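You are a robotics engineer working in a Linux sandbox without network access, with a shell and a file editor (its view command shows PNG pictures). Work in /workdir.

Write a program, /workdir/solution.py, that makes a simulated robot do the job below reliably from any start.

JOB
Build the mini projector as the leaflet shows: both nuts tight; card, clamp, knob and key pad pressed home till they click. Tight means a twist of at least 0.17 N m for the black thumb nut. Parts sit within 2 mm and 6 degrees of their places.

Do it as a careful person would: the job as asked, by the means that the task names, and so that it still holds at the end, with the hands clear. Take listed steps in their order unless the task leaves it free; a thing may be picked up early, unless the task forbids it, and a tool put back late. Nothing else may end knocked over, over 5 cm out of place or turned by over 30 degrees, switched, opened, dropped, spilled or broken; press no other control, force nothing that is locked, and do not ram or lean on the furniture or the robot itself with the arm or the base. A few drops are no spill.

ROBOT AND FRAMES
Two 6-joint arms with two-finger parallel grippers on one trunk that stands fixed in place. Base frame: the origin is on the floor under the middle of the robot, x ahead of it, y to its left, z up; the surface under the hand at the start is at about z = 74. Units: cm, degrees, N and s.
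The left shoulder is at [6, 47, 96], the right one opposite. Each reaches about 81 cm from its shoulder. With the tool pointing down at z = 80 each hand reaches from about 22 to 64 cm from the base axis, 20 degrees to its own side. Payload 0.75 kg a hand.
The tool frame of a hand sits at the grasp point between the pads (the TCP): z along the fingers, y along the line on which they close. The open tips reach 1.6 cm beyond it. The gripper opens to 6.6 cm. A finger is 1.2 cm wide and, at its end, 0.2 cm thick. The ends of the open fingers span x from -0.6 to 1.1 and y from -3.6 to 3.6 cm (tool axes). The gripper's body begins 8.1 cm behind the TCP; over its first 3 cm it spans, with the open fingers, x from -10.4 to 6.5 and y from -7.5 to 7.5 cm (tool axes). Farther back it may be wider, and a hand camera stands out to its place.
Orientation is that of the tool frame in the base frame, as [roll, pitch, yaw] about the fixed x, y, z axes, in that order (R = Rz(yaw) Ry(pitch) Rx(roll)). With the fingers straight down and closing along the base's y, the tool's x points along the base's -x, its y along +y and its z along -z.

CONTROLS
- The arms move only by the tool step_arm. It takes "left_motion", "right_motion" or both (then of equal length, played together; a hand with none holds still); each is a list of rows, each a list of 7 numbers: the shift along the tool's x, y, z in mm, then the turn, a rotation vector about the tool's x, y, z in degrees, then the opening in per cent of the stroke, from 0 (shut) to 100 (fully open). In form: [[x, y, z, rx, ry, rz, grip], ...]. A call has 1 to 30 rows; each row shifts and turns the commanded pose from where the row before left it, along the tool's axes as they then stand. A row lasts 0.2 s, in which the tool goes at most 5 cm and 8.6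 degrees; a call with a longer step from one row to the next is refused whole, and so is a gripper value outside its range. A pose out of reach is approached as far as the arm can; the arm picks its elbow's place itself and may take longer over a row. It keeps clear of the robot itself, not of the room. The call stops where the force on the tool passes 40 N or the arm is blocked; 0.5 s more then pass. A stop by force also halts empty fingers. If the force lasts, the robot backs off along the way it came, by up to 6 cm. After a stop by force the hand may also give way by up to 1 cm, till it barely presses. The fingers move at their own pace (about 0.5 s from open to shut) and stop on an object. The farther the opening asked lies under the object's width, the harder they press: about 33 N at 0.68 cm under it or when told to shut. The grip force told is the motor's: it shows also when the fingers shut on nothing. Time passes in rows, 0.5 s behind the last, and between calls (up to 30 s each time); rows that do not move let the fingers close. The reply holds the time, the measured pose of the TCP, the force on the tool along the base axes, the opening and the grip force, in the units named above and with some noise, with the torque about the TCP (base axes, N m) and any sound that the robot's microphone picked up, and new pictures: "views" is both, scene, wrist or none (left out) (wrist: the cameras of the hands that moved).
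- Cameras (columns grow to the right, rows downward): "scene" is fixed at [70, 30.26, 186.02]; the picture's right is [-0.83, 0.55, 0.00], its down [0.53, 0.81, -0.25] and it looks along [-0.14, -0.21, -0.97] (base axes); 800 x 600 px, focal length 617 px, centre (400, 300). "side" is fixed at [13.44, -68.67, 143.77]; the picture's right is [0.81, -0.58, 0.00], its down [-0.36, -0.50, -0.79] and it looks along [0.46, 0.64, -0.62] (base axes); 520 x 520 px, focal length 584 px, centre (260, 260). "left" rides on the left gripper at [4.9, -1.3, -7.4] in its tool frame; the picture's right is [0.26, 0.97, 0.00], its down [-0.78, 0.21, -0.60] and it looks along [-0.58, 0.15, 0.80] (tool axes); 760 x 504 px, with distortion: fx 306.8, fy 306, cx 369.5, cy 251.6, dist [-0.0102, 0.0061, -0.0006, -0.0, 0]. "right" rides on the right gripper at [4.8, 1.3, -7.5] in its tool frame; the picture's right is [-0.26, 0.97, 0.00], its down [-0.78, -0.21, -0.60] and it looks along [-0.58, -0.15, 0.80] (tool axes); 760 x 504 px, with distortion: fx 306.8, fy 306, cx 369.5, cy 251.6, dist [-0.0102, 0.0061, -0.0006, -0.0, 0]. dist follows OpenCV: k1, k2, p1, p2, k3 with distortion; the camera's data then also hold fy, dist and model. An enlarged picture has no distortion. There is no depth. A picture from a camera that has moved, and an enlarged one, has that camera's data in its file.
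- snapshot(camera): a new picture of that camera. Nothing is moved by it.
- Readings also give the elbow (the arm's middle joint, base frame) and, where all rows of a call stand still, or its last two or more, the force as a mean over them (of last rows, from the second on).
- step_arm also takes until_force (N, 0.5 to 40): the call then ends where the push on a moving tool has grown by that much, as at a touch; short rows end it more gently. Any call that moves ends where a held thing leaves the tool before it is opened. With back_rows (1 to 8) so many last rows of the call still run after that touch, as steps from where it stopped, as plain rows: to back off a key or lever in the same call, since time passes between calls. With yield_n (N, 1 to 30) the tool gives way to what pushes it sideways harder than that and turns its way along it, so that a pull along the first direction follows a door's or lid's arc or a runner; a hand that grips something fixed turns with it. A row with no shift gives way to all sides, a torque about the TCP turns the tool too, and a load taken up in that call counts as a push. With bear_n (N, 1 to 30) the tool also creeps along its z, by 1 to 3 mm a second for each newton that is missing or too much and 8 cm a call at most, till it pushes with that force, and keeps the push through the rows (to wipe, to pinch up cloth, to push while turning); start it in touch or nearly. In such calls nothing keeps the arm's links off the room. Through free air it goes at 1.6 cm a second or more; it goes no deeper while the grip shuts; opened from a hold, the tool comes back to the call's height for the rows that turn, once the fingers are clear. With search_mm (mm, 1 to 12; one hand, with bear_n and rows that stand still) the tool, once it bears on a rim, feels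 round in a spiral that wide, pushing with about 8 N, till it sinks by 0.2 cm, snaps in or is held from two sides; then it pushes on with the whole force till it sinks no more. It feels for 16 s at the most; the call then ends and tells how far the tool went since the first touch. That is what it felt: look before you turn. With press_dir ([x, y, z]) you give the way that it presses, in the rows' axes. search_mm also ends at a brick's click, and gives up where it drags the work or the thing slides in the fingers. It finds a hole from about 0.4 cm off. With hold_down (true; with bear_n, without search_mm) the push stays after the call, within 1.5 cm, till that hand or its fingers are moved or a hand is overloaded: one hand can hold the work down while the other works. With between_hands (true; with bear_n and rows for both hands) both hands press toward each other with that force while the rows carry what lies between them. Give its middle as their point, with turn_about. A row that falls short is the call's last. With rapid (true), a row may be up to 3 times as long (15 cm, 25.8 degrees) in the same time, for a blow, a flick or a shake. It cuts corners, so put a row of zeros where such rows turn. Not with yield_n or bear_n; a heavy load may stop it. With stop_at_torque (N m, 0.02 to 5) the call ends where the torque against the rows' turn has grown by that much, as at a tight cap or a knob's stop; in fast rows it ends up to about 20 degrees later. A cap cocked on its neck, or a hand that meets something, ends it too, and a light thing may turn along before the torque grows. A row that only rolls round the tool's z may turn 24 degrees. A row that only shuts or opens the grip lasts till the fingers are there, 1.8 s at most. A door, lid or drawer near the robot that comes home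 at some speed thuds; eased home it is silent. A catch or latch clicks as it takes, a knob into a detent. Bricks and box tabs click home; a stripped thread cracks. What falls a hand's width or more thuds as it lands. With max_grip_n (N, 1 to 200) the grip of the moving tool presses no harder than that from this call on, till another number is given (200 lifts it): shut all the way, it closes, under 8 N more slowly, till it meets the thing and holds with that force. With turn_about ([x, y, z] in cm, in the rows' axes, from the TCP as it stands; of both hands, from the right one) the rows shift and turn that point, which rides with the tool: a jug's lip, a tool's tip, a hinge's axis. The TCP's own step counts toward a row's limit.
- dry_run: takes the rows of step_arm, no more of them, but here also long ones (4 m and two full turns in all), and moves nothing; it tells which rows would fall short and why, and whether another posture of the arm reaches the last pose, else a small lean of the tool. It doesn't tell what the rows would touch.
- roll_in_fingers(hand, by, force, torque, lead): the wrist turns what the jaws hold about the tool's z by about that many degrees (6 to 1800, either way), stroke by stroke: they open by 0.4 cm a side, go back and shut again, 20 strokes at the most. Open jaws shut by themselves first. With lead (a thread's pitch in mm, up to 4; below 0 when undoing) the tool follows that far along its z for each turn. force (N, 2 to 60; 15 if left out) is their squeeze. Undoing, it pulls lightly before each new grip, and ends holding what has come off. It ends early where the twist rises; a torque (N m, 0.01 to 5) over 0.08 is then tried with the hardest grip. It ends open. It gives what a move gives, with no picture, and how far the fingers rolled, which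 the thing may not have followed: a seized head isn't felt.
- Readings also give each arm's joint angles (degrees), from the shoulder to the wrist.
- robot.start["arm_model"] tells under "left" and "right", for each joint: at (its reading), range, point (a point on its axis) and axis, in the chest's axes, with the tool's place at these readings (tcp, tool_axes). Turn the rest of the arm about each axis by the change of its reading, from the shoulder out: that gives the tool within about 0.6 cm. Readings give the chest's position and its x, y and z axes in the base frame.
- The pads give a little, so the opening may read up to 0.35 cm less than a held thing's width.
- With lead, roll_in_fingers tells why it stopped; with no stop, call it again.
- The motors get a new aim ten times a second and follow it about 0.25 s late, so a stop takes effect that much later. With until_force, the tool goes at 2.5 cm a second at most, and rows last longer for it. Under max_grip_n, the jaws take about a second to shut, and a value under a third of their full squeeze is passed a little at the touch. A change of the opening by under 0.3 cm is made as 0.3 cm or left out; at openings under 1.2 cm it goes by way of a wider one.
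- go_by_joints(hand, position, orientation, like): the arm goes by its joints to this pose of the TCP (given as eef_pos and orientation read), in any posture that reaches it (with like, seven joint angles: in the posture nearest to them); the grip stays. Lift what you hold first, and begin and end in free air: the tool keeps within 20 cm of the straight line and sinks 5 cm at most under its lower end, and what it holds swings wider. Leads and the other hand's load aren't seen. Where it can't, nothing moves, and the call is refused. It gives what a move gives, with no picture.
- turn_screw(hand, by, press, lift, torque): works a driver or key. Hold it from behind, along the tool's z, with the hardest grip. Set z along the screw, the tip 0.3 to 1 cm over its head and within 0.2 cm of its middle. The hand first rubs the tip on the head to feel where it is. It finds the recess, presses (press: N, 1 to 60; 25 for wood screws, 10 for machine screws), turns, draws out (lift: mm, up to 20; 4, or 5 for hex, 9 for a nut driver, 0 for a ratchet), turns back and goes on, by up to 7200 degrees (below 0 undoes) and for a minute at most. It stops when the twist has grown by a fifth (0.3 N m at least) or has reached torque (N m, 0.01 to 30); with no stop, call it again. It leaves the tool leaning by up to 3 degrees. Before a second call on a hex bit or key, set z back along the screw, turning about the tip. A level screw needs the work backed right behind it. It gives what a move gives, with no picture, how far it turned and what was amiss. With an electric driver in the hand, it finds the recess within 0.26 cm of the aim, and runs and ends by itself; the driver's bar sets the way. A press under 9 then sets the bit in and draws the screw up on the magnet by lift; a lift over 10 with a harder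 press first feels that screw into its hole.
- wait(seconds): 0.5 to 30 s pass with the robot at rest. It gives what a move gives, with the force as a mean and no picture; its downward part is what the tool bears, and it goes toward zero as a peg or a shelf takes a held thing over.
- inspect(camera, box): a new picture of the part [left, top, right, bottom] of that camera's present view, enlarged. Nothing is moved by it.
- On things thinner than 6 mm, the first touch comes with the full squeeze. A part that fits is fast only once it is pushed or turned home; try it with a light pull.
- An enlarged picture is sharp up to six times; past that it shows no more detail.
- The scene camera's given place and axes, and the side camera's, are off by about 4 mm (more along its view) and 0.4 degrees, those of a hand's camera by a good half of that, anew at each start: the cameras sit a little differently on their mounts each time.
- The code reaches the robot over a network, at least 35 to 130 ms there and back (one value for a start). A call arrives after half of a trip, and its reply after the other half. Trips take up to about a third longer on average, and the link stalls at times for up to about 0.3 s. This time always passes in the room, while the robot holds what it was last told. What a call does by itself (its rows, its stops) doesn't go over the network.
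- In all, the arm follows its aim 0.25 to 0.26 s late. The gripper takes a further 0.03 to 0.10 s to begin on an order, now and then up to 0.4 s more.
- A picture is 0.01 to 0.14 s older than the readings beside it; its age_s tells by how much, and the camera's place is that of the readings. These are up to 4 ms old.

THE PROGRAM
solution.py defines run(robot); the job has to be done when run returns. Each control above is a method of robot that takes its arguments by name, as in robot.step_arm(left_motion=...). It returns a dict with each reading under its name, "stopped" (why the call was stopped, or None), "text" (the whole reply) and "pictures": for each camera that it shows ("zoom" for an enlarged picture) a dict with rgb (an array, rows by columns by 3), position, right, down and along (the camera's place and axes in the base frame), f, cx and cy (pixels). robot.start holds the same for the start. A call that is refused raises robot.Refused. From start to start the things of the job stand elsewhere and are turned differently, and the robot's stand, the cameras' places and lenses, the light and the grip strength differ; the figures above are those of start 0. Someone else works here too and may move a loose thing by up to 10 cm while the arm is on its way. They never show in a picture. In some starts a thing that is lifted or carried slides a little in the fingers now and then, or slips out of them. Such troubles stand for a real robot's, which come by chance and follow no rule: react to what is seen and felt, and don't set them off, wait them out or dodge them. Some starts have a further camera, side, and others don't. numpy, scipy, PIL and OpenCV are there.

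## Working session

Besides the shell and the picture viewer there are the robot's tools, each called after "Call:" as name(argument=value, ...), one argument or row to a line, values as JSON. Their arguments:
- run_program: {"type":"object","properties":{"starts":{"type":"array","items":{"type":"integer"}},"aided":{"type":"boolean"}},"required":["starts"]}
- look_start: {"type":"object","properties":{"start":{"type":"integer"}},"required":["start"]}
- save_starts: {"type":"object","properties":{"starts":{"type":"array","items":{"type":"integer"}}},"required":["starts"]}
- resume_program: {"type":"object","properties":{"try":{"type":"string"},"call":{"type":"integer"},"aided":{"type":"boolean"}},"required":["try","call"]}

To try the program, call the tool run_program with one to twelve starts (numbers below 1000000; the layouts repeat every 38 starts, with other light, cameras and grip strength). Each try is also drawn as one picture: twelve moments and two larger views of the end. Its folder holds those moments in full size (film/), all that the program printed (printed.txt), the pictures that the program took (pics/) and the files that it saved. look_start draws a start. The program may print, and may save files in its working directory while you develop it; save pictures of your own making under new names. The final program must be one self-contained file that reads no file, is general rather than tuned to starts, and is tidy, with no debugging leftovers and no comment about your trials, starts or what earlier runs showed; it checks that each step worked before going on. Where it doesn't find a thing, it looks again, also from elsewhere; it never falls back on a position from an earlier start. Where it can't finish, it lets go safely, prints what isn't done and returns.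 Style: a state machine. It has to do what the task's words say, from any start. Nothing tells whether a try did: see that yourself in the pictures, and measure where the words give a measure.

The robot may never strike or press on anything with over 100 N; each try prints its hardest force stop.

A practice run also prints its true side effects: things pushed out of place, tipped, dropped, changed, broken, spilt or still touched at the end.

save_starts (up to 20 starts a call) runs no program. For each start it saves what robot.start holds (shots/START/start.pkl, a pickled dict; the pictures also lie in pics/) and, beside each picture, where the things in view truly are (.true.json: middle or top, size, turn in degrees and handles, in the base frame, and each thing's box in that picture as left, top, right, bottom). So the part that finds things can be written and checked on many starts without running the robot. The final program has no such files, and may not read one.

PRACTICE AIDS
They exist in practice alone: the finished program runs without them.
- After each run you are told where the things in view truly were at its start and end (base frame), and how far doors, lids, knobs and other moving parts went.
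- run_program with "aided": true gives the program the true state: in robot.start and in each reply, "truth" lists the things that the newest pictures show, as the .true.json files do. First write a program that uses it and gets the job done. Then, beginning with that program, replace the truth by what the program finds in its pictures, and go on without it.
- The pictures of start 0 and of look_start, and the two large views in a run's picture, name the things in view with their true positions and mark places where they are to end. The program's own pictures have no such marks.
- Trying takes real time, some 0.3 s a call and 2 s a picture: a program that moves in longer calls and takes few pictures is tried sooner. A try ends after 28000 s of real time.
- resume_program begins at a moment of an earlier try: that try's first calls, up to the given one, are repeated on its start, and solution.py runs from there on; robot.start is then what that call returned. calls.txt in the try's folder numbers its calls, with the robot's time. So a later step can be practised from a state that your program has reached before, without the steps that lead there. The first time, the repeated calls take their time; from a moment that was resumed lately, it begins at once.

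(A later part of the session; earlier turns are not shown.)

```bash
cd /workdir && wc -l src/*.py
```

```text
     4 src/05_note.py
   177 src/10_geom.py
   108 src/20_shape.py
   325 src/30_parts.py
   309 src/40_vision.py
    62 src/45_match.py
   165 src/46_hunt.py
    83 src/50_belief.py
   223 src/55_arm.py
   436 src/60_sight.py
   345 src/70_plan.py
   725 src/80_job.py
  2962 total
```

```bash
cd /workdir && sed -n 1,520p src/80_job.py
```

```text
# ---------------------------------------------------------------- the job, as a state machine

IN_HAND = np.diag(np.square([0.12, 0.04, 0.12, 1.2 * DEG, 2.5 * DEG, 1.2 * DEG]))
SET_FREE, NUDGED = spread(0.12, 0.12, 2, 2), spread(0.07, 0.003, 0.02, 0.4)
ELBOW_ROOM = Shape([box(13, 10, (0, 7), GREY, True)], 5)
ROCKING = ((2.5, 0.12), (4.5, 0.22), (7.0, 0.32))
CATCH = {None: 0.0, "click": 0.2, "screw": 0.55}
STROKE, TIGHT = 160.0, 0.17
CHASSIS_WEIGHT, SHOULDER_LIMIT = 6.0, 16.2
VIEWPOINTS = ((-50, 20, 0.3), (50, 20, 0.3), (0, 24, 0.85), (120, 24, 0.85), (-120, 24, 0.85), (-70, 24, 0.85), (70, 24, 0.85), (0, 30, 0.3))
SWEEP = ((21, 14), (21, -14), (21, 38), (21, -36), (49, 25), (49, -25), (66, 18), (66, -18), (64, 50), (62, -42))
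MOST_TROUBLES = 40


class Job:
    """Each state is a method that returns the next one."""

    def __init__(self, robot):
        self.robot, self.world = robot, World(robot)
        self.planner, self.arms = Planner(self.world), self.world.arms
        self.chassis, self.bench = self.world.named("chassis"), None
        self.steps = list(LEAFLET_STEPS)
        self.troubles = self.fumbles = self.misfits = self.swept = 0
        self.arm = self.thing = self.leg = self.step = self.host = self.turned = None

    def run(self):
        state = self.survey
        while state:
            note("state", self, state.__name__)
            try:
                state = state()
            except (Trouble, self.robot.Refused) as trouble:
                print("%s: %s" % (state.__name__, trouble))
                self.troubles += 1
                state = self.recover if self.troubles < MOST_TROUBLES + 5 else None
        print("not done: " + ", ".join(step.name for step in self.steps) if self.steps else "the projector is built")

    @property
    def holding(self):
        return self.thing is not None and self.thing.held

    @property
    def seating(self):
        return bool(self.step and self.leg and self.leg.final)

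    @property
    def clicked(self):
        return self.seating and self.step.finish == "click" and self.arm.heard.rfind("snap") > self.arm.heard.rfind("pop")

    # -- moving about

    def carried(self, arm):
        return [thing for thing in self.world.things if thing.parent is arm.tool]

    def travel(self, arm, pose):
        """Goes by the joints between two high poses, drawing the hand in and up as far as it takes to pass everything."""
        if arm.adrift:
            arm.jump(arm.pose)
        start, end = inverse(arm.hand, arm.pose), inverse(arm.hand, pose)
        if np.isnan([start, end]).any():
            raise Trouble("a pose is out of reach")
        load = self.carried(arm)
        parts = [(shape, inv(arm.pose) @ T) for shape, T in arm.hand_items()] + [(thing.shape, thing.local) for thing in load]
        obstacles, tucked = self.world.obstacles(*load), np.array([0, -5, 92, 0, 93, 0])

        def pose_at(t, tuck):
            q = start + t * (end - start)
            return forward(arm.hand, q + tuck * math.sin(math.pi * t) ** 0.7 * (tucked - q) * (0, 1, 1, 1, 1, 0))

        best = (-np.inf, 0)
        for tuck in (0, 0.15, 0.35, 0.65, 1):
            poses = [pose_at(t, tuck) for t in np.linspace(0, 1, 21)]
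            distance, angle = np.sum([gap(*pair) for pair in zip(poses, poses[1:])], axis=0)
            tests = np.linspace(0, 1, 3 + int(distance / 2 + angle / 20))[1:-1]
            room = min(clearance(shape, pose_at(t, tuck) @ T, obstacles, 0.8) for t in tests for shape, T in parts)
            best = max(best, (room, -tuck, max(distance / 3.5, angle / 7)))
            if room >= 0.8 or distance < 3:
                break
        count = 1 + int(1.3 * best[2])
        eased = np.linspace(0, 1, count + 1)[1:]
        with contextlib.suppress(Shortfall):
            arm.glide([pose_at(min(1.0, 0.35 * t + 0.65 * t * t * (3 - 2 * t)), -best[1]) for t in eased] + [pose])

    def corners(self, arm):
        return np.vstack([apply(arm.pose, HAND_CORNERS)] + [apply(thing.pose, thing.shape.vertices) for thing in self.carried(arm)])

    def headroom(self, arm):
        """How far the hand, with what it holds, has to rise before it can travel."""
        return TRAVEL_HEIGHT - self.corners(arm)[:, 2].min()

    def rise(self, arm):
        """Brings the hand out from under the ledge and up to where it can travel, drawing it in if it is at full stretch."""
        headroom, (x, _, z) = self.headroom(arm), self.corners(arm).T
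        if headroom > 0.5:
            out = shift((LEDGE_FRONT + LEDGE_GUARD - x[z < LEDGE_TOP]).max(initial=0)) @ arm.pose
            first, tops = raised(out, min(1.8, headroom)), [drawn_in(arm.hand, raised(out, headroom), distance) for distance in range(9)]
            top = next((top for top in tops if np.isfinite(strain(arm.hand, top))), first)
            with contextlib.suppress(Shortfall):
                arm.glide(line(arm.pose, first, 0.8) + line(first, top))

    def park(self, arm):
        if not arm.parked:
            pose = tool_down(14, -72 * MIRROR[arm.hand], 106, -70 * MIRROR[arm.hand])
            if arm.aim is None:
                arm.jump(pose)
            else:
                self.rise(arm)
                self.travel(arm, pose)
            arm.parked = True

    def take_over(self, hand):
        """Makes this hand the working one; the other gets out of its way."""
        for arm in self.arms.values():
            if arm.hand != hand:
                self.park(arm)
        self.arm = self.arms[hand]
        self.rise(self.arm)

    def viewpoint(self, arm, point, distance, swing, slope):
        """A pose from which the hand's camera sees a place past the ledge, or None. The line of sight has this slope
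        to the fingers, and is turned by swing from facing away from the shoulder."""
        bearing = math.atan2(*(point - SHOULDER[arm.hand])[1::-1]) / DEG
        for lean, back in ((0, 0), (15, 0), (30, 0), (0, 15), (0, 30), (0, 45)):
            pose = turn(1, back) @ turn(2, bearing) @ turn(1, -lean) @ turn(2, swing) @ turn(1, 180)
            sight = pose[:3, :3] @ unit([-slope, 0, 1])
            pose[:3, 3] = point - distance * sight - pose[:3, :3] @ arm.mount[:3, 3]
            if (point[0] + (LEDGE_TOP - point[2]) * sight[0] / sight[2] > LEDGE_FRONT + 3 and strain(arm.hand, pose) < 2.5
                    and all(clearance(shape, pose, self.world.obstacles(), 2.5) > 2 for shape in (PALM, jaws(FULL_OPENING)))):
                return pose
        return None

    def peer(self, arm, point, distance, swing, slope=0.3):
        """Brings a hand's camera to see a place; False if it cannot get there."""
        pose = self.viewpoint(arm, point, distance, swing, slope)
        if pose is not None:
            if not self.carried(arm):
                arm.grip = FULL_OPENING
            self.travel(arm, pose)
        return pose is not None

    def look(self, thing, slacks, least=0.27):
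        """Measures a thing, after the thing it sits in. Returns the picture, and which of them is not there."""
        view = self.world.view(self.arm.hand, thing.centre, thing.shape.radius + 2)
        host_seen = not thing.host or self.world.measure(view, thing.host, slacks)
        if thing.host and host_seen and self.world.measure(view, thing, SNUG, 0.22) or self.world.measure(view, thing, slacks, least):
            return view, None
        return view, thing if host_seen else thing.host

    def audit(self):
        moved = self.world.audit()
        if moved:
            raise Trouble("the %s has been moved" % moved[0].name)

    # -- finding things

    def calibrate(self):
        """A hand looks at a large thing from several sides, which shows the errors of its joints and camera."""
        arm = self.arm
        large = [t for t in self.world.things if t.known and t.kind.large and t.name != "leaflet" and not t.parent]
        target = min(large, key=lambda t: np.linalg.norm(t.centre - SHOULDER[arm.hand]) - 15 * (t is self.chassis), default=None)
        for swing, distance in ((-70, 27), (0, 29), (70, 24)) if target else ():
            if self.peer(arm, target.centre, distance, swing):
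                view = self.world.view(arm.hand)
                self.world.measure_fingers(view, arm)
                for thing in sorted(large, key=lambda t: t is not target):
                    if view.inside(view.project(thing.centre), 40) and np.linalg.norm(thing.centre - target.centre) < 30:
                        self.world.measure(view, thing, WIDE, 0.35)
        arm.calibrated = True
        return self.choose

    def survey(self):
        """Both arms stand aside and the scene camera looks the table over."""
        for arm in self.arms.values():
            self.park(arm)
        self.seek("scene")
        for thing in self.world.things:
            thing.sought = False
        return self.sweep if self.needed() else self.choose

    def seek(self, eye):
        """Looks for what is missing. Every third hunt for a fallen part is left to the hands."""
        self.world.discover(eye)
        for thing in self.needed():
            if thing.lost and not thing.found:
                thing.hunts += eye == "scene"
                if eye != "scene" or thing.hunts % 3:
                    self.world.rummage(eye, thing)

    def needed(self):
        """The things still to be worked with whose place is not known. One that was often hunted for waits for its turn."""
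        names = [self.chassis.name] + [step.name for step in self.steps]
        return [thing for thing in self.world.things if not thing.known and not thing.seated
                and (thing.sought or thing.name in (names if thing.hunts < 5 else names[:2]))]

    def sweep(self):
        """The hands look for what the scene camera could not see, from another side in each round."""
        for _ in SWEEP:
            (x, y), veer = SWEEP[self.swept % len(SWEEP)], (0, -35, 35)[self.swept // len(SWEEP) % 3]
            self.swept += 1
            self.take_over("left" if y > 0 else "right")
            if not self.arm.calibrated:
                self.calibrate()
            swing = math.copysign(min(70, 4 * (55 - abs(y))), y) * (x < 30)
            if any(self.peer(self.arm, np.array([x, y, TABLE]), 32, swing + extra) for extra in (veer, 0)):
                self.seek(self.arm.hand)
            if not self.needed():
                return self.choose
        for thing in self.needed():
            if not thing.found:
                self.world.forget(thing)
        raise Trouble("cannot find the " + ", ".join(thing.name for thing in self.needed()))

    def examine(self):
        """Looks at a part from close by and from several sides, till one of the ways in which it may lie stands out."""
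        thing, looks, rivals = self.thing, [], [(1.0, Fit(self.thing.pose, spread(0.2, 0.2, 4, 5)))]
        self.take_over(min(HANDS, key=lambda hand: np.linalg.norm(thing.centre - SHOULDER[hand])))
        if not self.arm.calibrated:
            return self.calibrate
        for swing, distance, slope in VIEWPOINTS:
            unclear = len(looks) < 2 or len(looks) < 5 and len(rivals) > 1 and rivals[1][0] > 0.76 * rivals[0][0]
            if unclear and self.peer(self.arm, thing.centre, distance + 6 * thing.kind.large, swing, slope):
                look = self.world.glimpse(self.close_view(), thing)
                if in_sight(*look, thing.shape, thing.pose):
                    looks.append(look)
                    rivals = self.world.reconsider(looks, thing, rivals)
        if not rivals or thing.lost and not looks:
            self.lose(thing)
        thing.doubtful = False
        return self.choose

    def lose(self, thing):
        """Gives up the place where a thing was believed to be, and looks round it."""
        thing.phantoms.append(thing.centre[:2])
        self.world.forget(thing)
        self.world.discover(self.arm.hand)
        raise Trouble("the %s is not where it was" % thing.name)

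    # -- deciding

    def choose(self):
        """Picks the next errand: clearing the bench, setting the chassis there, or the leaflet's next step."""
        if not self.steps or self.troubles >= MOST_TROUBLES:
            return self.let_go if self.holding else self.finish
        if self.needed():
            return self.survey
        if self.turned is not None:
            self.take_over(self.leg.hand)
            return self.screw
        doubtful = [thing for thing in self.world.things if thing.doubtful and thing.known]
        if doubtful and not self.holding:
            self.thing, self.leg = doubtful[0], None
            return self.examine
        legs = self.carry_on() if self.holding else self.prepare() or self.next_step()
        if not legs:
            if self.holding:
                return self.let_go
            self.thing.doubtful, self.leg = True, None
            raise Trouble("no way to take the " + self.thing.name)
        self.leg = legs[0]
        note("plan", self, legs)
        self.take_over(self.leg.hand)
        self.arm.heard = ""
        return self.carry if self.holding else self.approach if self.arm.calibrated else self.calibrate

    def prepare(self):
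        """The legs of the next carry that sets up the work place, if there is one."""
        self.step = self.host = None
        if len(self.steps) < len(LEAFLET_STEPS):
            return []
        if self.bench is None:
            self.bench = self.planner.bench(self.chassis)
        hits = self.planner.in_the_way(self.bench[None])
        moving = gap(self.chassis.pose, self.bench)[0] > 3 or gap(self.chassis.pose, self.bench)[1] > 12
        self.world.reserved = [(ELBOW_ROOM, self.bench)]
        for self.thing, hit in zip(self.planner.loose_parts(), hits[:, 0]):
            if self.thing.moves < 2 and (hit and moving or self.planner.shut_in(self.thing, self.chassis, self.bench)):
                legs = self.planner.aside(self.thing)[1]
                if legs:
                    return legs
        self.thing, self.world.reserved = self.chassis, []
        if moving and not hits.any() and self.chassis.moves < 2:
            return self.planner.to_table(self.chassis, self.bench[None], np.zeros(1))[1]
        return []

    def next_step(self):
        self.step, self.world.reserved = self.steps[0], []
        self.host = self.world.named(self.step.host)
        (_, legs), self.thing = min(((self.planner.to_seat(thing, self.step, self.host), thing) for thing in self.world.things
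                                     if thing.name == self.step.name and not thing.seated), key=lambda plan: plan[0][0])
        return legs or self.make_room(self.thing)

    def make_room(self, wanted):
        """The legs that take away a loose part that keeps the hand from the wanted one, if there is one."""
        for thing, place in self.planner.blockers(wanted):
            self.world.reserved = [(ELBOW_ROOM, shift(*place))]
            legs = self.planner.aside(thing)[1]
            if legs:
                self.thing, self.step = thing, None
                return legs
        return []

    def carry_on(self):
        """The legs for a thing that is already in the hand: on to its goal, or else down on the table."""
        legs = []
        if self.step and self.fumbles < 2:
            legs = self.planner.to_seat(self.thing, self.step, self.host)[1]
        elif self.thing is self.chassis:
            legs = self.planner.to_table(self.chassis, self.bench[None], np.zeros(1))[1]
        if not legs and self.fumbles < 4:
            self.step, legs = None, self.planner.aside(self.thing)[1]
        return legs

    # -- taking

    def approach(self):
        """Goes to where the camera sees the part from close by, and checks that the plan still holds."""
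        arm, thing, grip = self.arm, self.thing, self.leg.grip
        arm.grip = min(FULL_OPENING, grip.span + 0.1 + self.leg.spare)
        pose = thing.pose @ grip.pose @ shift(z=-7.5)
        pose = raised(pose, max(0.0, TRAVEL_HEIGHT - apply(pose, HAND_CORNERS)[:, 2].min()))
        if strain(arm.hand, pose) > 20 or clearance(PALM, pose, self.world.obstacles()) < 0.8:
            pose = raised(thing.pose @ grip.pose, lift_for(thing.shape, thing.pose))
        self.travel(arm, pose)
        before = thing.pose
        view, gone = self.look(thing, WIDE)
        if gone:
            self.lose(gone)
        self.audit()
        distance, angle = gap(before, thing.pose)
        flipped = not thing.parent and self.world.turned_round(view, thing)
        return self.choose if flipped or distance > 2 or angle > 10 else self.grasp

    def grasp(self):
        """Looks once more from just above the part, sinks round it and shuts the fingers."""
        arm, thing, grip = self.arm, self.thing, self.leg.grip
        pose = thing.pose @ grip.pose
        up = way_out(pose)
        clear = ((apply(thing.pose, thing.shape.vertices) - apply(pose, PINCH)) @ up).max()
        gate = raised(pose, clear, up)
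        above = raised(gate, max(2 * RUN_IN, min(lift_for(thing.shape, thing.pose) - clear, arm.pose[2, 3] - gate[2, 3])), up)
        arm.line_up(gate, line(arm.pose, above) * (gap(arm.pose, above)[0] > 1.5) + line(above, raised(gate, 2 * RUN_IN, up)), up=up)
        if self.look(thing, NARROW, 0.21)[1] or gap(pose, thing.pose @ grip.pose)[0] > 0.6:
            raise Trouble("the %s has moved" % thing.name)
        pose = thing.pose @ grip.pose
        arm.creep(raised(pose, clear, up), 0.4, 0.5)
        arm.creep(raised(pose, clear, up), -clear, 0.3, until_force=15)
        for _ in range(3):
            if np.linalg.norm(arm.miss(pose)[:2]) > 0.25 or not -0.12 < arm.miss(pose)[2] < 0.25:
                arm.settle(pose)
        if np.linalg.norm(arm.miss(pose)) > 0.45:
            raise Trouble("the fingers do not get down to the " + thing.name)
        arm.set_grip(grip.width - 0.9, max_grip_n=200)
        note("grip", self)
        if not max(grip.width - 0.45, 0.15) < arm.opening < grip.span + 0.25:
            raise Trouble("the fingers did not close on the " + thing.name)
        turned = np.clip((grip.span - arm.opening - 0.1) / (grip.span - grip.width), 0, 1) if grip.span > grip.width else 1.0
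        thing.attach(arm.tool, arm.pose @ squared(inv(arm.pose) @ thing.pose, grip, turned), IN_HAND * (9 if grip.span > grip.width else 1))
        thing.grip, thing.least, self.fumbles = grip, 1.0, 0
        return self.lift

    def lift(self):
        """Lifts the part. Where the chassis is too far out for the shoulder, it is first slid in."""
        arm, thing = self.arm, self.thing
        excess = arm.shoulder_torque(CHASSIS_WEIGHT) - SHOULDER_LIMIT
        if thing is self.chassis and excess > 0:
            arm.glide(line(arm.pose, drawn_in(arm.hand, raised(arm.pose, 0.3), 1.0 + 5 * excess), 0.6))
        self.rise(arm)
        if self.leg.grip.span > self.leg.grip.width or thing.kind.large:
            self.check_hold(self.world.view(arm.hand, thing.centre, thing.shape.radius + 2))
        return self.carry

    def fingers_full(self):
        return self.arm.opening > max(self.thing.grip.width - 0.55, 0.12)

    def check_hold(self, view, lead=1.18):
        if not self.fingers_full():
            raise Trouble("the %s has left the fingers" % self.thing.name)
        if not self.world.measure(view, self.thing, NARROW + ((0.8, 30),), 0.16, lead):
            raise Trouble("the %s does not show in the fingers" % self.thing.name)

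    # -- placing

    def goal(self):
        """The tool pose that would put the held part in its place."""
        goal = self.leg.goal
        if self.seating:
            goal = min((self.host.pose @ self.step.seat @ twin for twin in self.thing.kind.twins), key=lambda T: gap(T, goal)[1])
        return goal @ inv(self.thing.local)

    def close_view(self):
        return self.world.view(self.arm.hand, self.thing.centre, 12 if self.thing.kind.large else 6.5)

    def sight(self, host_in_view=True, lead=1.18):
        """One picture for both the held part and the place it goes to."""
        view = self.close_view()
        self.check_hold(view, lead)
        if self.seating and host_in_view:
            self.sight_work(view)

    def sight_work(self, view):
        if not self.world.measure(view, self.chassis, NARROW):
            self.world.forget(self.chassis)
            raise Trouble("the %s is not where it was" % self.chassis.name)
        if self.host is not self.chassis:
            self.world.measure(view, self.host, SNUG)

    def shown(self, pose):
        """How many of the chassis's edges the camera would see, from this tool pose, past the hand and its load."""
        arm, world, motion = self.arm, self.world, pose @ inv(self.arm.pose)
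        view = View(self.robot.start["pictures"][arm.hand], types.SimpleNamespace(pose=pose @ arm.mount))
        others = [(shape, motion @ T) for shape, T in arm.hand_items() + [(self.thing.shape, self.thing.pose)]]
        others += world.obstacles(self.thing, self.chassis) + [(t.shape, t.pose) for t in world.riders(self.chassis)]
        return len(Outline(view, self.chassis.shape, self.chassis.pose, others, 400).uv)

    def beside(self, pose):
        """A pose near this one from which a large part in the hand does not hide the chassis."""
        thing, obstacles = self.thing, self.world.obstacles(self.thing)

        def cost(T):
            way = [blend(T, pose, share) for share in (0, 0.3, 0.6)]
            room = min(clearance(shape, B @ local, obstacles, 2) for B in way for shape, local in ((thing.shape, thing.local), (PALM, np.eye(4))))
            return strain(self.arm.hand, T) + gap(T, pose)[0] / 5 + 600 / (10 + self.shown(T)) + 100 * (room < 1.2)

        return min([pose] + [shift(distance * math.cos(bearing), distance * math.sin(bearing), rise) @ pose
                             for bearing in np.arange(0, 360, 30) * DEG for distance in (13, 18) for rise in (1, 6)], key=cost)

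    def carry(self):
        """Brings the part over its goal. If it has slid in the fingers, the plan is made anew."""
        arm, thing = self.arm, self.thing
        pose = raised(self.goal(), lift_for(thing.shape, self.leg.goal))
        blinds = self.seating and thing.kind.large
        self.travel(arm, self.beside(pose) if blinds else pose)
        self.sight(not blinds or self.shown(arm.pose) > 30)
        if blinds or not self.seating:
            self.audit()
        distance, angle = gap(inv(squared(thing.local, thing.grip)), self.leg.grip.pose)
        if (distance > 0.45 or angle > 8) and self.fumbles < 3:
            self.fumbles += 0.5
            return self.choose
        if blinds:
            arm.glide(line(arm.pose, raised(self.goal(), lift_for(thing.shape, self.leg.goal))))
        return self.insert if self.seating else self.set_down

    def height(self):
        """How far the held part's foot is above its place."""
        return -self.arm.miss(self.goal(), self.thing.local[:3, 3])[2]

    def way_down(self, gate):
        """Poses that bring the held part squarely over a gate and down toward it."""
        arm = self.arm
        above = raised(gate, max(arm.pose[2, 3] - gate[2, 3], 2 * RUN_IN))
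        return line(arm.pose, above) + line(above, raised(gate, 2 * RUN_IN))

    def set_down(self):
        arm, goal = self.arm, self.goal()
        arm.line_up(goal, self.way_down(goal), 0.0)
        arm.creep(goal, 0.3, 0.5)
        arm.creep(goal, -0.3)
        return self.release

    def insert(self):
        """Lowers the part into its seat. If it comes down askew or cannot be rocked in, it is lifted and aimed anew."""
        arm, depth, large = self.arm, self.step.depth, self.thing.kind.large
        for attempt in range(4):
            mouth = 5.6 if large and not attempt else depth
            gate = raised(self.goal(), mouth)
            arm.line_up(gate, self.way_down(gate), 0.5 if large else 1.0)
            self.sight(not large, 1.18 if attempt % 2 else 1.45)
            gate = raised(self.goal(), mouth)
            for height, gain in ((2.2, 0.5), (1.2, 0.4), (0.75, 0.5), (0.35, 0.4)):
                if height + depth - mouth < arm.height - 0.3:
                    arm.creep(gate, height + depth - mouth, gain)
            if not large and attempt < 2 and np.linalg.norm(arm.error[:2]) > 0.38:
                continue
            arm.creep(gate, depth - mouth - 0.5)
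            note("descend", self, self.height(), depth, arm.miss(self.goal(), self.thing.local[:3, 3]))
            if self.height() < depth - 0.35 and self.step.finish != "screw":
                arm.creep(gate, -mouth - (0.25 if self.step.finish or large else 0.1))
            if self.work_in():
                return self.press if self.step.finish == "click" else self.release
        raise Trouble("the %s does not enter its seat" % self.thing.name)

    def rock_down(self, levels):
        """Rocks the part toward the bottom of its guides, more firmly while it sticks."""
        arm, catch, levels = self.arm, CATCH[self.step.finish], list(levels)
        for _ in range(3 * len(levels)):
            if not levels or self.clicked or self.height() < max(catch + 0.12, 0.22):
                break
            before, (force, size) = self.height(), levels[0]
            arm.rock(raised(self.goal(), max(catch, before - 0.3)), force, size if before > self.step.depth - 0.4 else min(size, 0.15))
            note("rock", self, len(ROCKING) - len(levels), before)
            if self.height() > before - 0.15:
                levels.pop(0)

    def work_in(self):
        """True once the part is well inside its guides. A picture tells whether it has only slid up in the fingers."""
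        self.rock_down(ROCKING)
        if not self.clicked:
            before, height = self.thing.local, self.height()
            self.world.measure(self.close_view(), self.thing, NARROW, lead=1.6)
            if gap(before, self.thing.local)[1] > 9:
                raise Trouble("the %s has turned in the fingers" % self.thing.name)
            if self.height() > height + 0.12:
                self.rock_down(ROCKING[:2])
        return self.clicked or self.height() < self.step.depth - (0.2 if self.step.finish else 0.4)

    def press(self):
        """Pushes the part home through the grip, harder and harder until it clicks."""
        arm = self.arm
        pose = raised(arm.pose, -max(0.0, min(self.height(), 0.25)))
        for force in (10, 15, 20):
            note("press", self, force, self.height())
            if self.clicked:
                break
            arm.send([arm.leaning(pose, force)] * 2)
        note("press", self, 0, self.height())
        return self.release
```

```bash
cd /workdir && sed -n 520,730p src/80_job.py
```

```text
    def release(self):
        arm, thing = self.arm, self.thing
        if self.seating:
            arm.send([arm.leaning(arm.pose, 0)])
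            thing.attach(self.host, thing.pose, SET_FREE)
            self.chassis.loosen(NUDGED)
        else:
            held_at = thing.pose
            self.world.lay(thing, held_at)
            thing.fade(0.0, spread(0.4, 0.02, 0.1, 3))
            thing.moves += 1
            thing.doubtful = self.fumbles >= 1 or gap(held_at, thing.pose)[1] > 8 or thing.kind.rest_near(held_at)[0] >= thing.kind.usual
        if self.seating and self.step.finish == "screw":
            self.turned = 0.0
            return self.screw
        self.withdraw(self.leg.grip.span + (0.5 if self.seating else 1.0))
        if self.seating and self.step.finish == "click" and not self.clicked:
            return self.push_home
        return self.verify if self.seating else self.choose

    def withdraw(self, opening):
        """Opens the fingers and draws them off, going on past the stop that tells of the thing leaving them."""
        arm = self.arm
        arm.set_grip(opening)
        top = raised(arm.pose, max(5.0, self.headroom(arm)), way_out(arm.pose))
        try:
            arm.glide(line(arm.pose, top, 1.5))
        except Trouble:
            arm.glide(line(arm.pose, top, 1.5))

    def round_nut(self):
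        """The tool pose with the fingers round the nut on its stud, and the wrist at the start of a stroke."""
        pose = shift(*apply(self.host.pose, self.step.seat[:3, 3])) @ turn(0, 180) @ shift(z=-TIP - 0.55)
        return pose @ turn(2, -STROKE - MIRROR[self.arm.hand] * self.arm.angles(pose)[5]) @ shift(-0.1)

    def return_to_nut(self):
        """Comes back from above, once the nut shows on its stud."""
        arm, thing = self.arm, self.thing
        self.travel(arm, raised(self.round_nut(), 7))
        gone = self.look(thing, WIDE)[1]
        if gone:
            self.world.forget(gone)
        if gone is thing or not gone and np.linalg.norm((thing.local - self.step.seat)[:2, 3]) > 0.35:
            self.turned = None
        if gone or self.turned is None:
            raise Trouble("the nut does not show on its stud")
        arm.glide(line(arm.pose, self.round_nut(), 1.0))

    def regrip(self):
        """Opens the fingers, winds the wrist back, looks where the stud is now and takes the nut anew."""
        arm = self.arm
        arm.set_grip(3.8)
        if arm.miss(self.round_nut())[2] < -2:
            self.return_to_nut()
        else:
            arm.play(arm.roll_rows(-STROKE - arm.roll, 24))
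        before = self.round_nut()
        self.chassis.loosen(NUDGED * 9)
        self.sight_work(self.close_view())
        pose = self.round_nut()
        if gap(before, pose)[0] > 0.8:
            return False
        arm.glide([pose] * 2)
        for slack in (0.13, 0.14, 0.17, 0.2, 0.24, 0.28, 0.32):
            if np.linalg.norm(arm.miss(pose)) > slack:
                arm.settle(pose)
        arm.set_grip(0)
        return self.leg.grip.width - 0.45 < arm.opening < self.leg.grip.width + 0.25

    def screw(self):
        """Runs the nut down stroke by stroke till the twist stops the wrist, then makes sure of that twist."""
        arm, limit = self.arm, TIGHT + 0.05
        for _ in range(14):
            if not self.regrip():
                break
            stopped = arm.play(arm.roll_rows(2 * STROKE, 24 if self.turned < 1400 else 11), stop_at_torque=limit)
            self.turned += arm.roll + STROKE
            note("stroke", self, self.turned, stopped)
            if not self.fingers_full() or stopped and "torque" not in stopped:
                break
            for _ in range(4 if stopped or arm.twist > TIGHT else 0):
                arm.play(arm.roll_rows(2.5, 1.25) + arm.rows_to([arm.aim] * 2))
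                note("stroke", self, self.turned, "")
                if arm.twist > limit + 0.03:
                    self.withdraw(3.8)
                    return self.verify
            if stopped and self.turned > 1800:
                limit = max(TIGHT, limit - 0.02)
        self.world.forget(self.chassis)
        self.withdraw(3.8)
        raise Trouble("the nut is not tight yet")

    def push_home(self):
        """Presses on the part's top with the shut fingertips until it clicks: first by degrees, then with one firm push."""
        arm, thing = self.arm, self.thing
        for forces in ((14, 20, 25, 29, 33, 37, 41), (20, 26, 46)):
            if self.look(thing, NARROW)[1] or gap(thing.local, self.seat())[0] > 1.2:
                break
            top = apply(thing.pose, (0, 0, thing.shape.high[2]))
            bearing = math.atan2(*(top - SHOULDER[arm.hand])[1::-1]) / DEG
            pose = min((shift(*top) @ turn(2, bearing) @ turn(1, -lean) @ turn(2, heading(thing.pose) + half - bearing) @ turn(1, 180)
                        @ shift(-TIP_MIDDLE, 0, -TIP) for lean in (0, 10, 20) for half in (0, 180)), key=lambda T: strain(arm.hand, T))
            arm.grip = 0.0
            self.travel(arm, raised(pose, 5))
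            arm.line_up(pose, self.way_down(pose))
            arm.creep(pose, 0.4, 0.5)
            arm.creep(pose, -0.2)
            for force in forces:
                stopped = arm.play(arm.rows_to([arm.leaning(pose, force)] * 2))
                note("press", self, force, -arm.miss(pose)[2])
                if stopped or self.clicked:
                    break
            arm.send([arm.leaning(arm.pose, 0)])
            arm.glide(line(arm.pose, raised(pose, 5), 1.5))
            arm.set_grip(3.0)
            if self.clicked:
                break
        return self.verify

    def seat(self):
        """The part's place in its host's frame, turned as the part is."""
        return min((self.step.seat @ twin for twin in self.thing.kind.twins), key=lambda T: gap(T, self.thing.local)[1])

    def shows_seated(self):
        """Looks at the seat from two sides, and from more while another pose fits the pictures better.
        If that pose stays ahead, the part is taken to be there. A nut that has run all the way down is on its stud."""
        thing, check = self.thing, SeatCheck(self.world, self.thing, self.seat())
        for swing in (None, 60, -60, 0):
            if swing is None or self.peer(self.arm, apply(self.host.pose @ check.seat, thing.shape.centre), 22, swing):
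                view = self.close_view()
                self.world.measure(view, self.chassis, SNUG if thing.kind.large else NARROW)
                if (self.turned or 0) > 1400:
                    return True
                check.add(view)
                if len(check.looks) > 1 and (check.passes(0.0175 * len(check.looks)) or check.lead > 0.2):
                    break
        if check.passes(0.07 + 0.02 * min(self.misfits, 3)):
            return True
        self.misfits += 1
        if check.rivals and check.rivals[0].merit > 0.27:
            thing.attach(self.host, self.host.pose @ check.rivals[0].pose, spread(0.2, 0.2, 3, 3))
        else:
            self.world.forget(thing)
        return False

    def verify(self):
        """A step is done when the part has clicked or, if it has no catch, shows in its seat."""
        thing, seat = self.thing, self.seat()
        if not self.clicked and not self.shows_seated():
            raise Trouble("the %s does not sit in its place" % thing.name)
        if self.step.finish == "click" and not self.clicked:
            raise Trouble("the %s has not clicked" % thing.name)
        thing.attach(self.host, self.host.pose @ seat, spread(0.025, 0.01, 0.2, 0.3))
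        thing.seated, self.turned, self.misfits, self.arm.heard = True, None, 0, ""
        note("seated", self)
        if self.steps.pop(0).name == "cover":
            self.world.close_up(self.chassis)
        return self.choose

    # -- when something went wrong

    def recover(self):
        """Gets the hand clear. What it still holds, it keeps."""
        arm, thing = self.arm, self.thing
        if arm is None:
            return self.choose
        arm.set_grip(arm.grip)
        if self.clicked:
            return self.release
        if self.holding and not self.fingers_full():
            self.world.forget(thing)
        if self.carried(arm):
            self.fumbles += 1
        else:
            arm.set_grip(max(arm.grip, arm.opening + 0.6), max_grip_n=200)
        if self.leg and thing:
            thing.shunned.append((self.leg.hand, self.leg.grip.pose))
        self.rise(arm)
        return self.choose

    def let_go(self):
        """Lowers what is held till it touches a free part of the table, and opens the fingers."""
        thing = self.thing
        self.take_over(thing.parent.parent.hand)
        arm = self.arm
        nearest = LEDGE_FRONT + 2 + thing.centre[0] - self.corners(arm)[:, 0].min()
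        spots = np.array([(x, y) for x in np.arange(nearest, 62, 3) for y in range(-36, 46, 3)])
        poses = np.array([shift(*spot - thing.centre[:2]) @ arm.pose for spot in spots])
        drop = self.corners(arm)[:, 2].min() - TABLE + 0.3
        room = np.minimum(self.world.room(spots, thing) - thing.shape.radius, 4)
        self.travel(arm, poses[np.argmax(room - strain(arm.hand, poses) - strain(arm.hand, shift(z=-drop) @ poses))])
        low = raised(arm.pose, TABLE - self.corners(arm)[:, 2].min() - 0.3)
        arm.play(arm.rows_to(arm.aims_along([arm.angles(pose) for pose in line(arm.pose, low, 1.0)])), until_force=12)
        self.world.forget(thing)
        arm.set_grip(arm.opening + 1.0)
        self.rise(arm)
        return self.choose

    def finish(self):
        for arm in self.arms.values():
            self.park(arm)


def run(robot):
    Job(robot).run()
```

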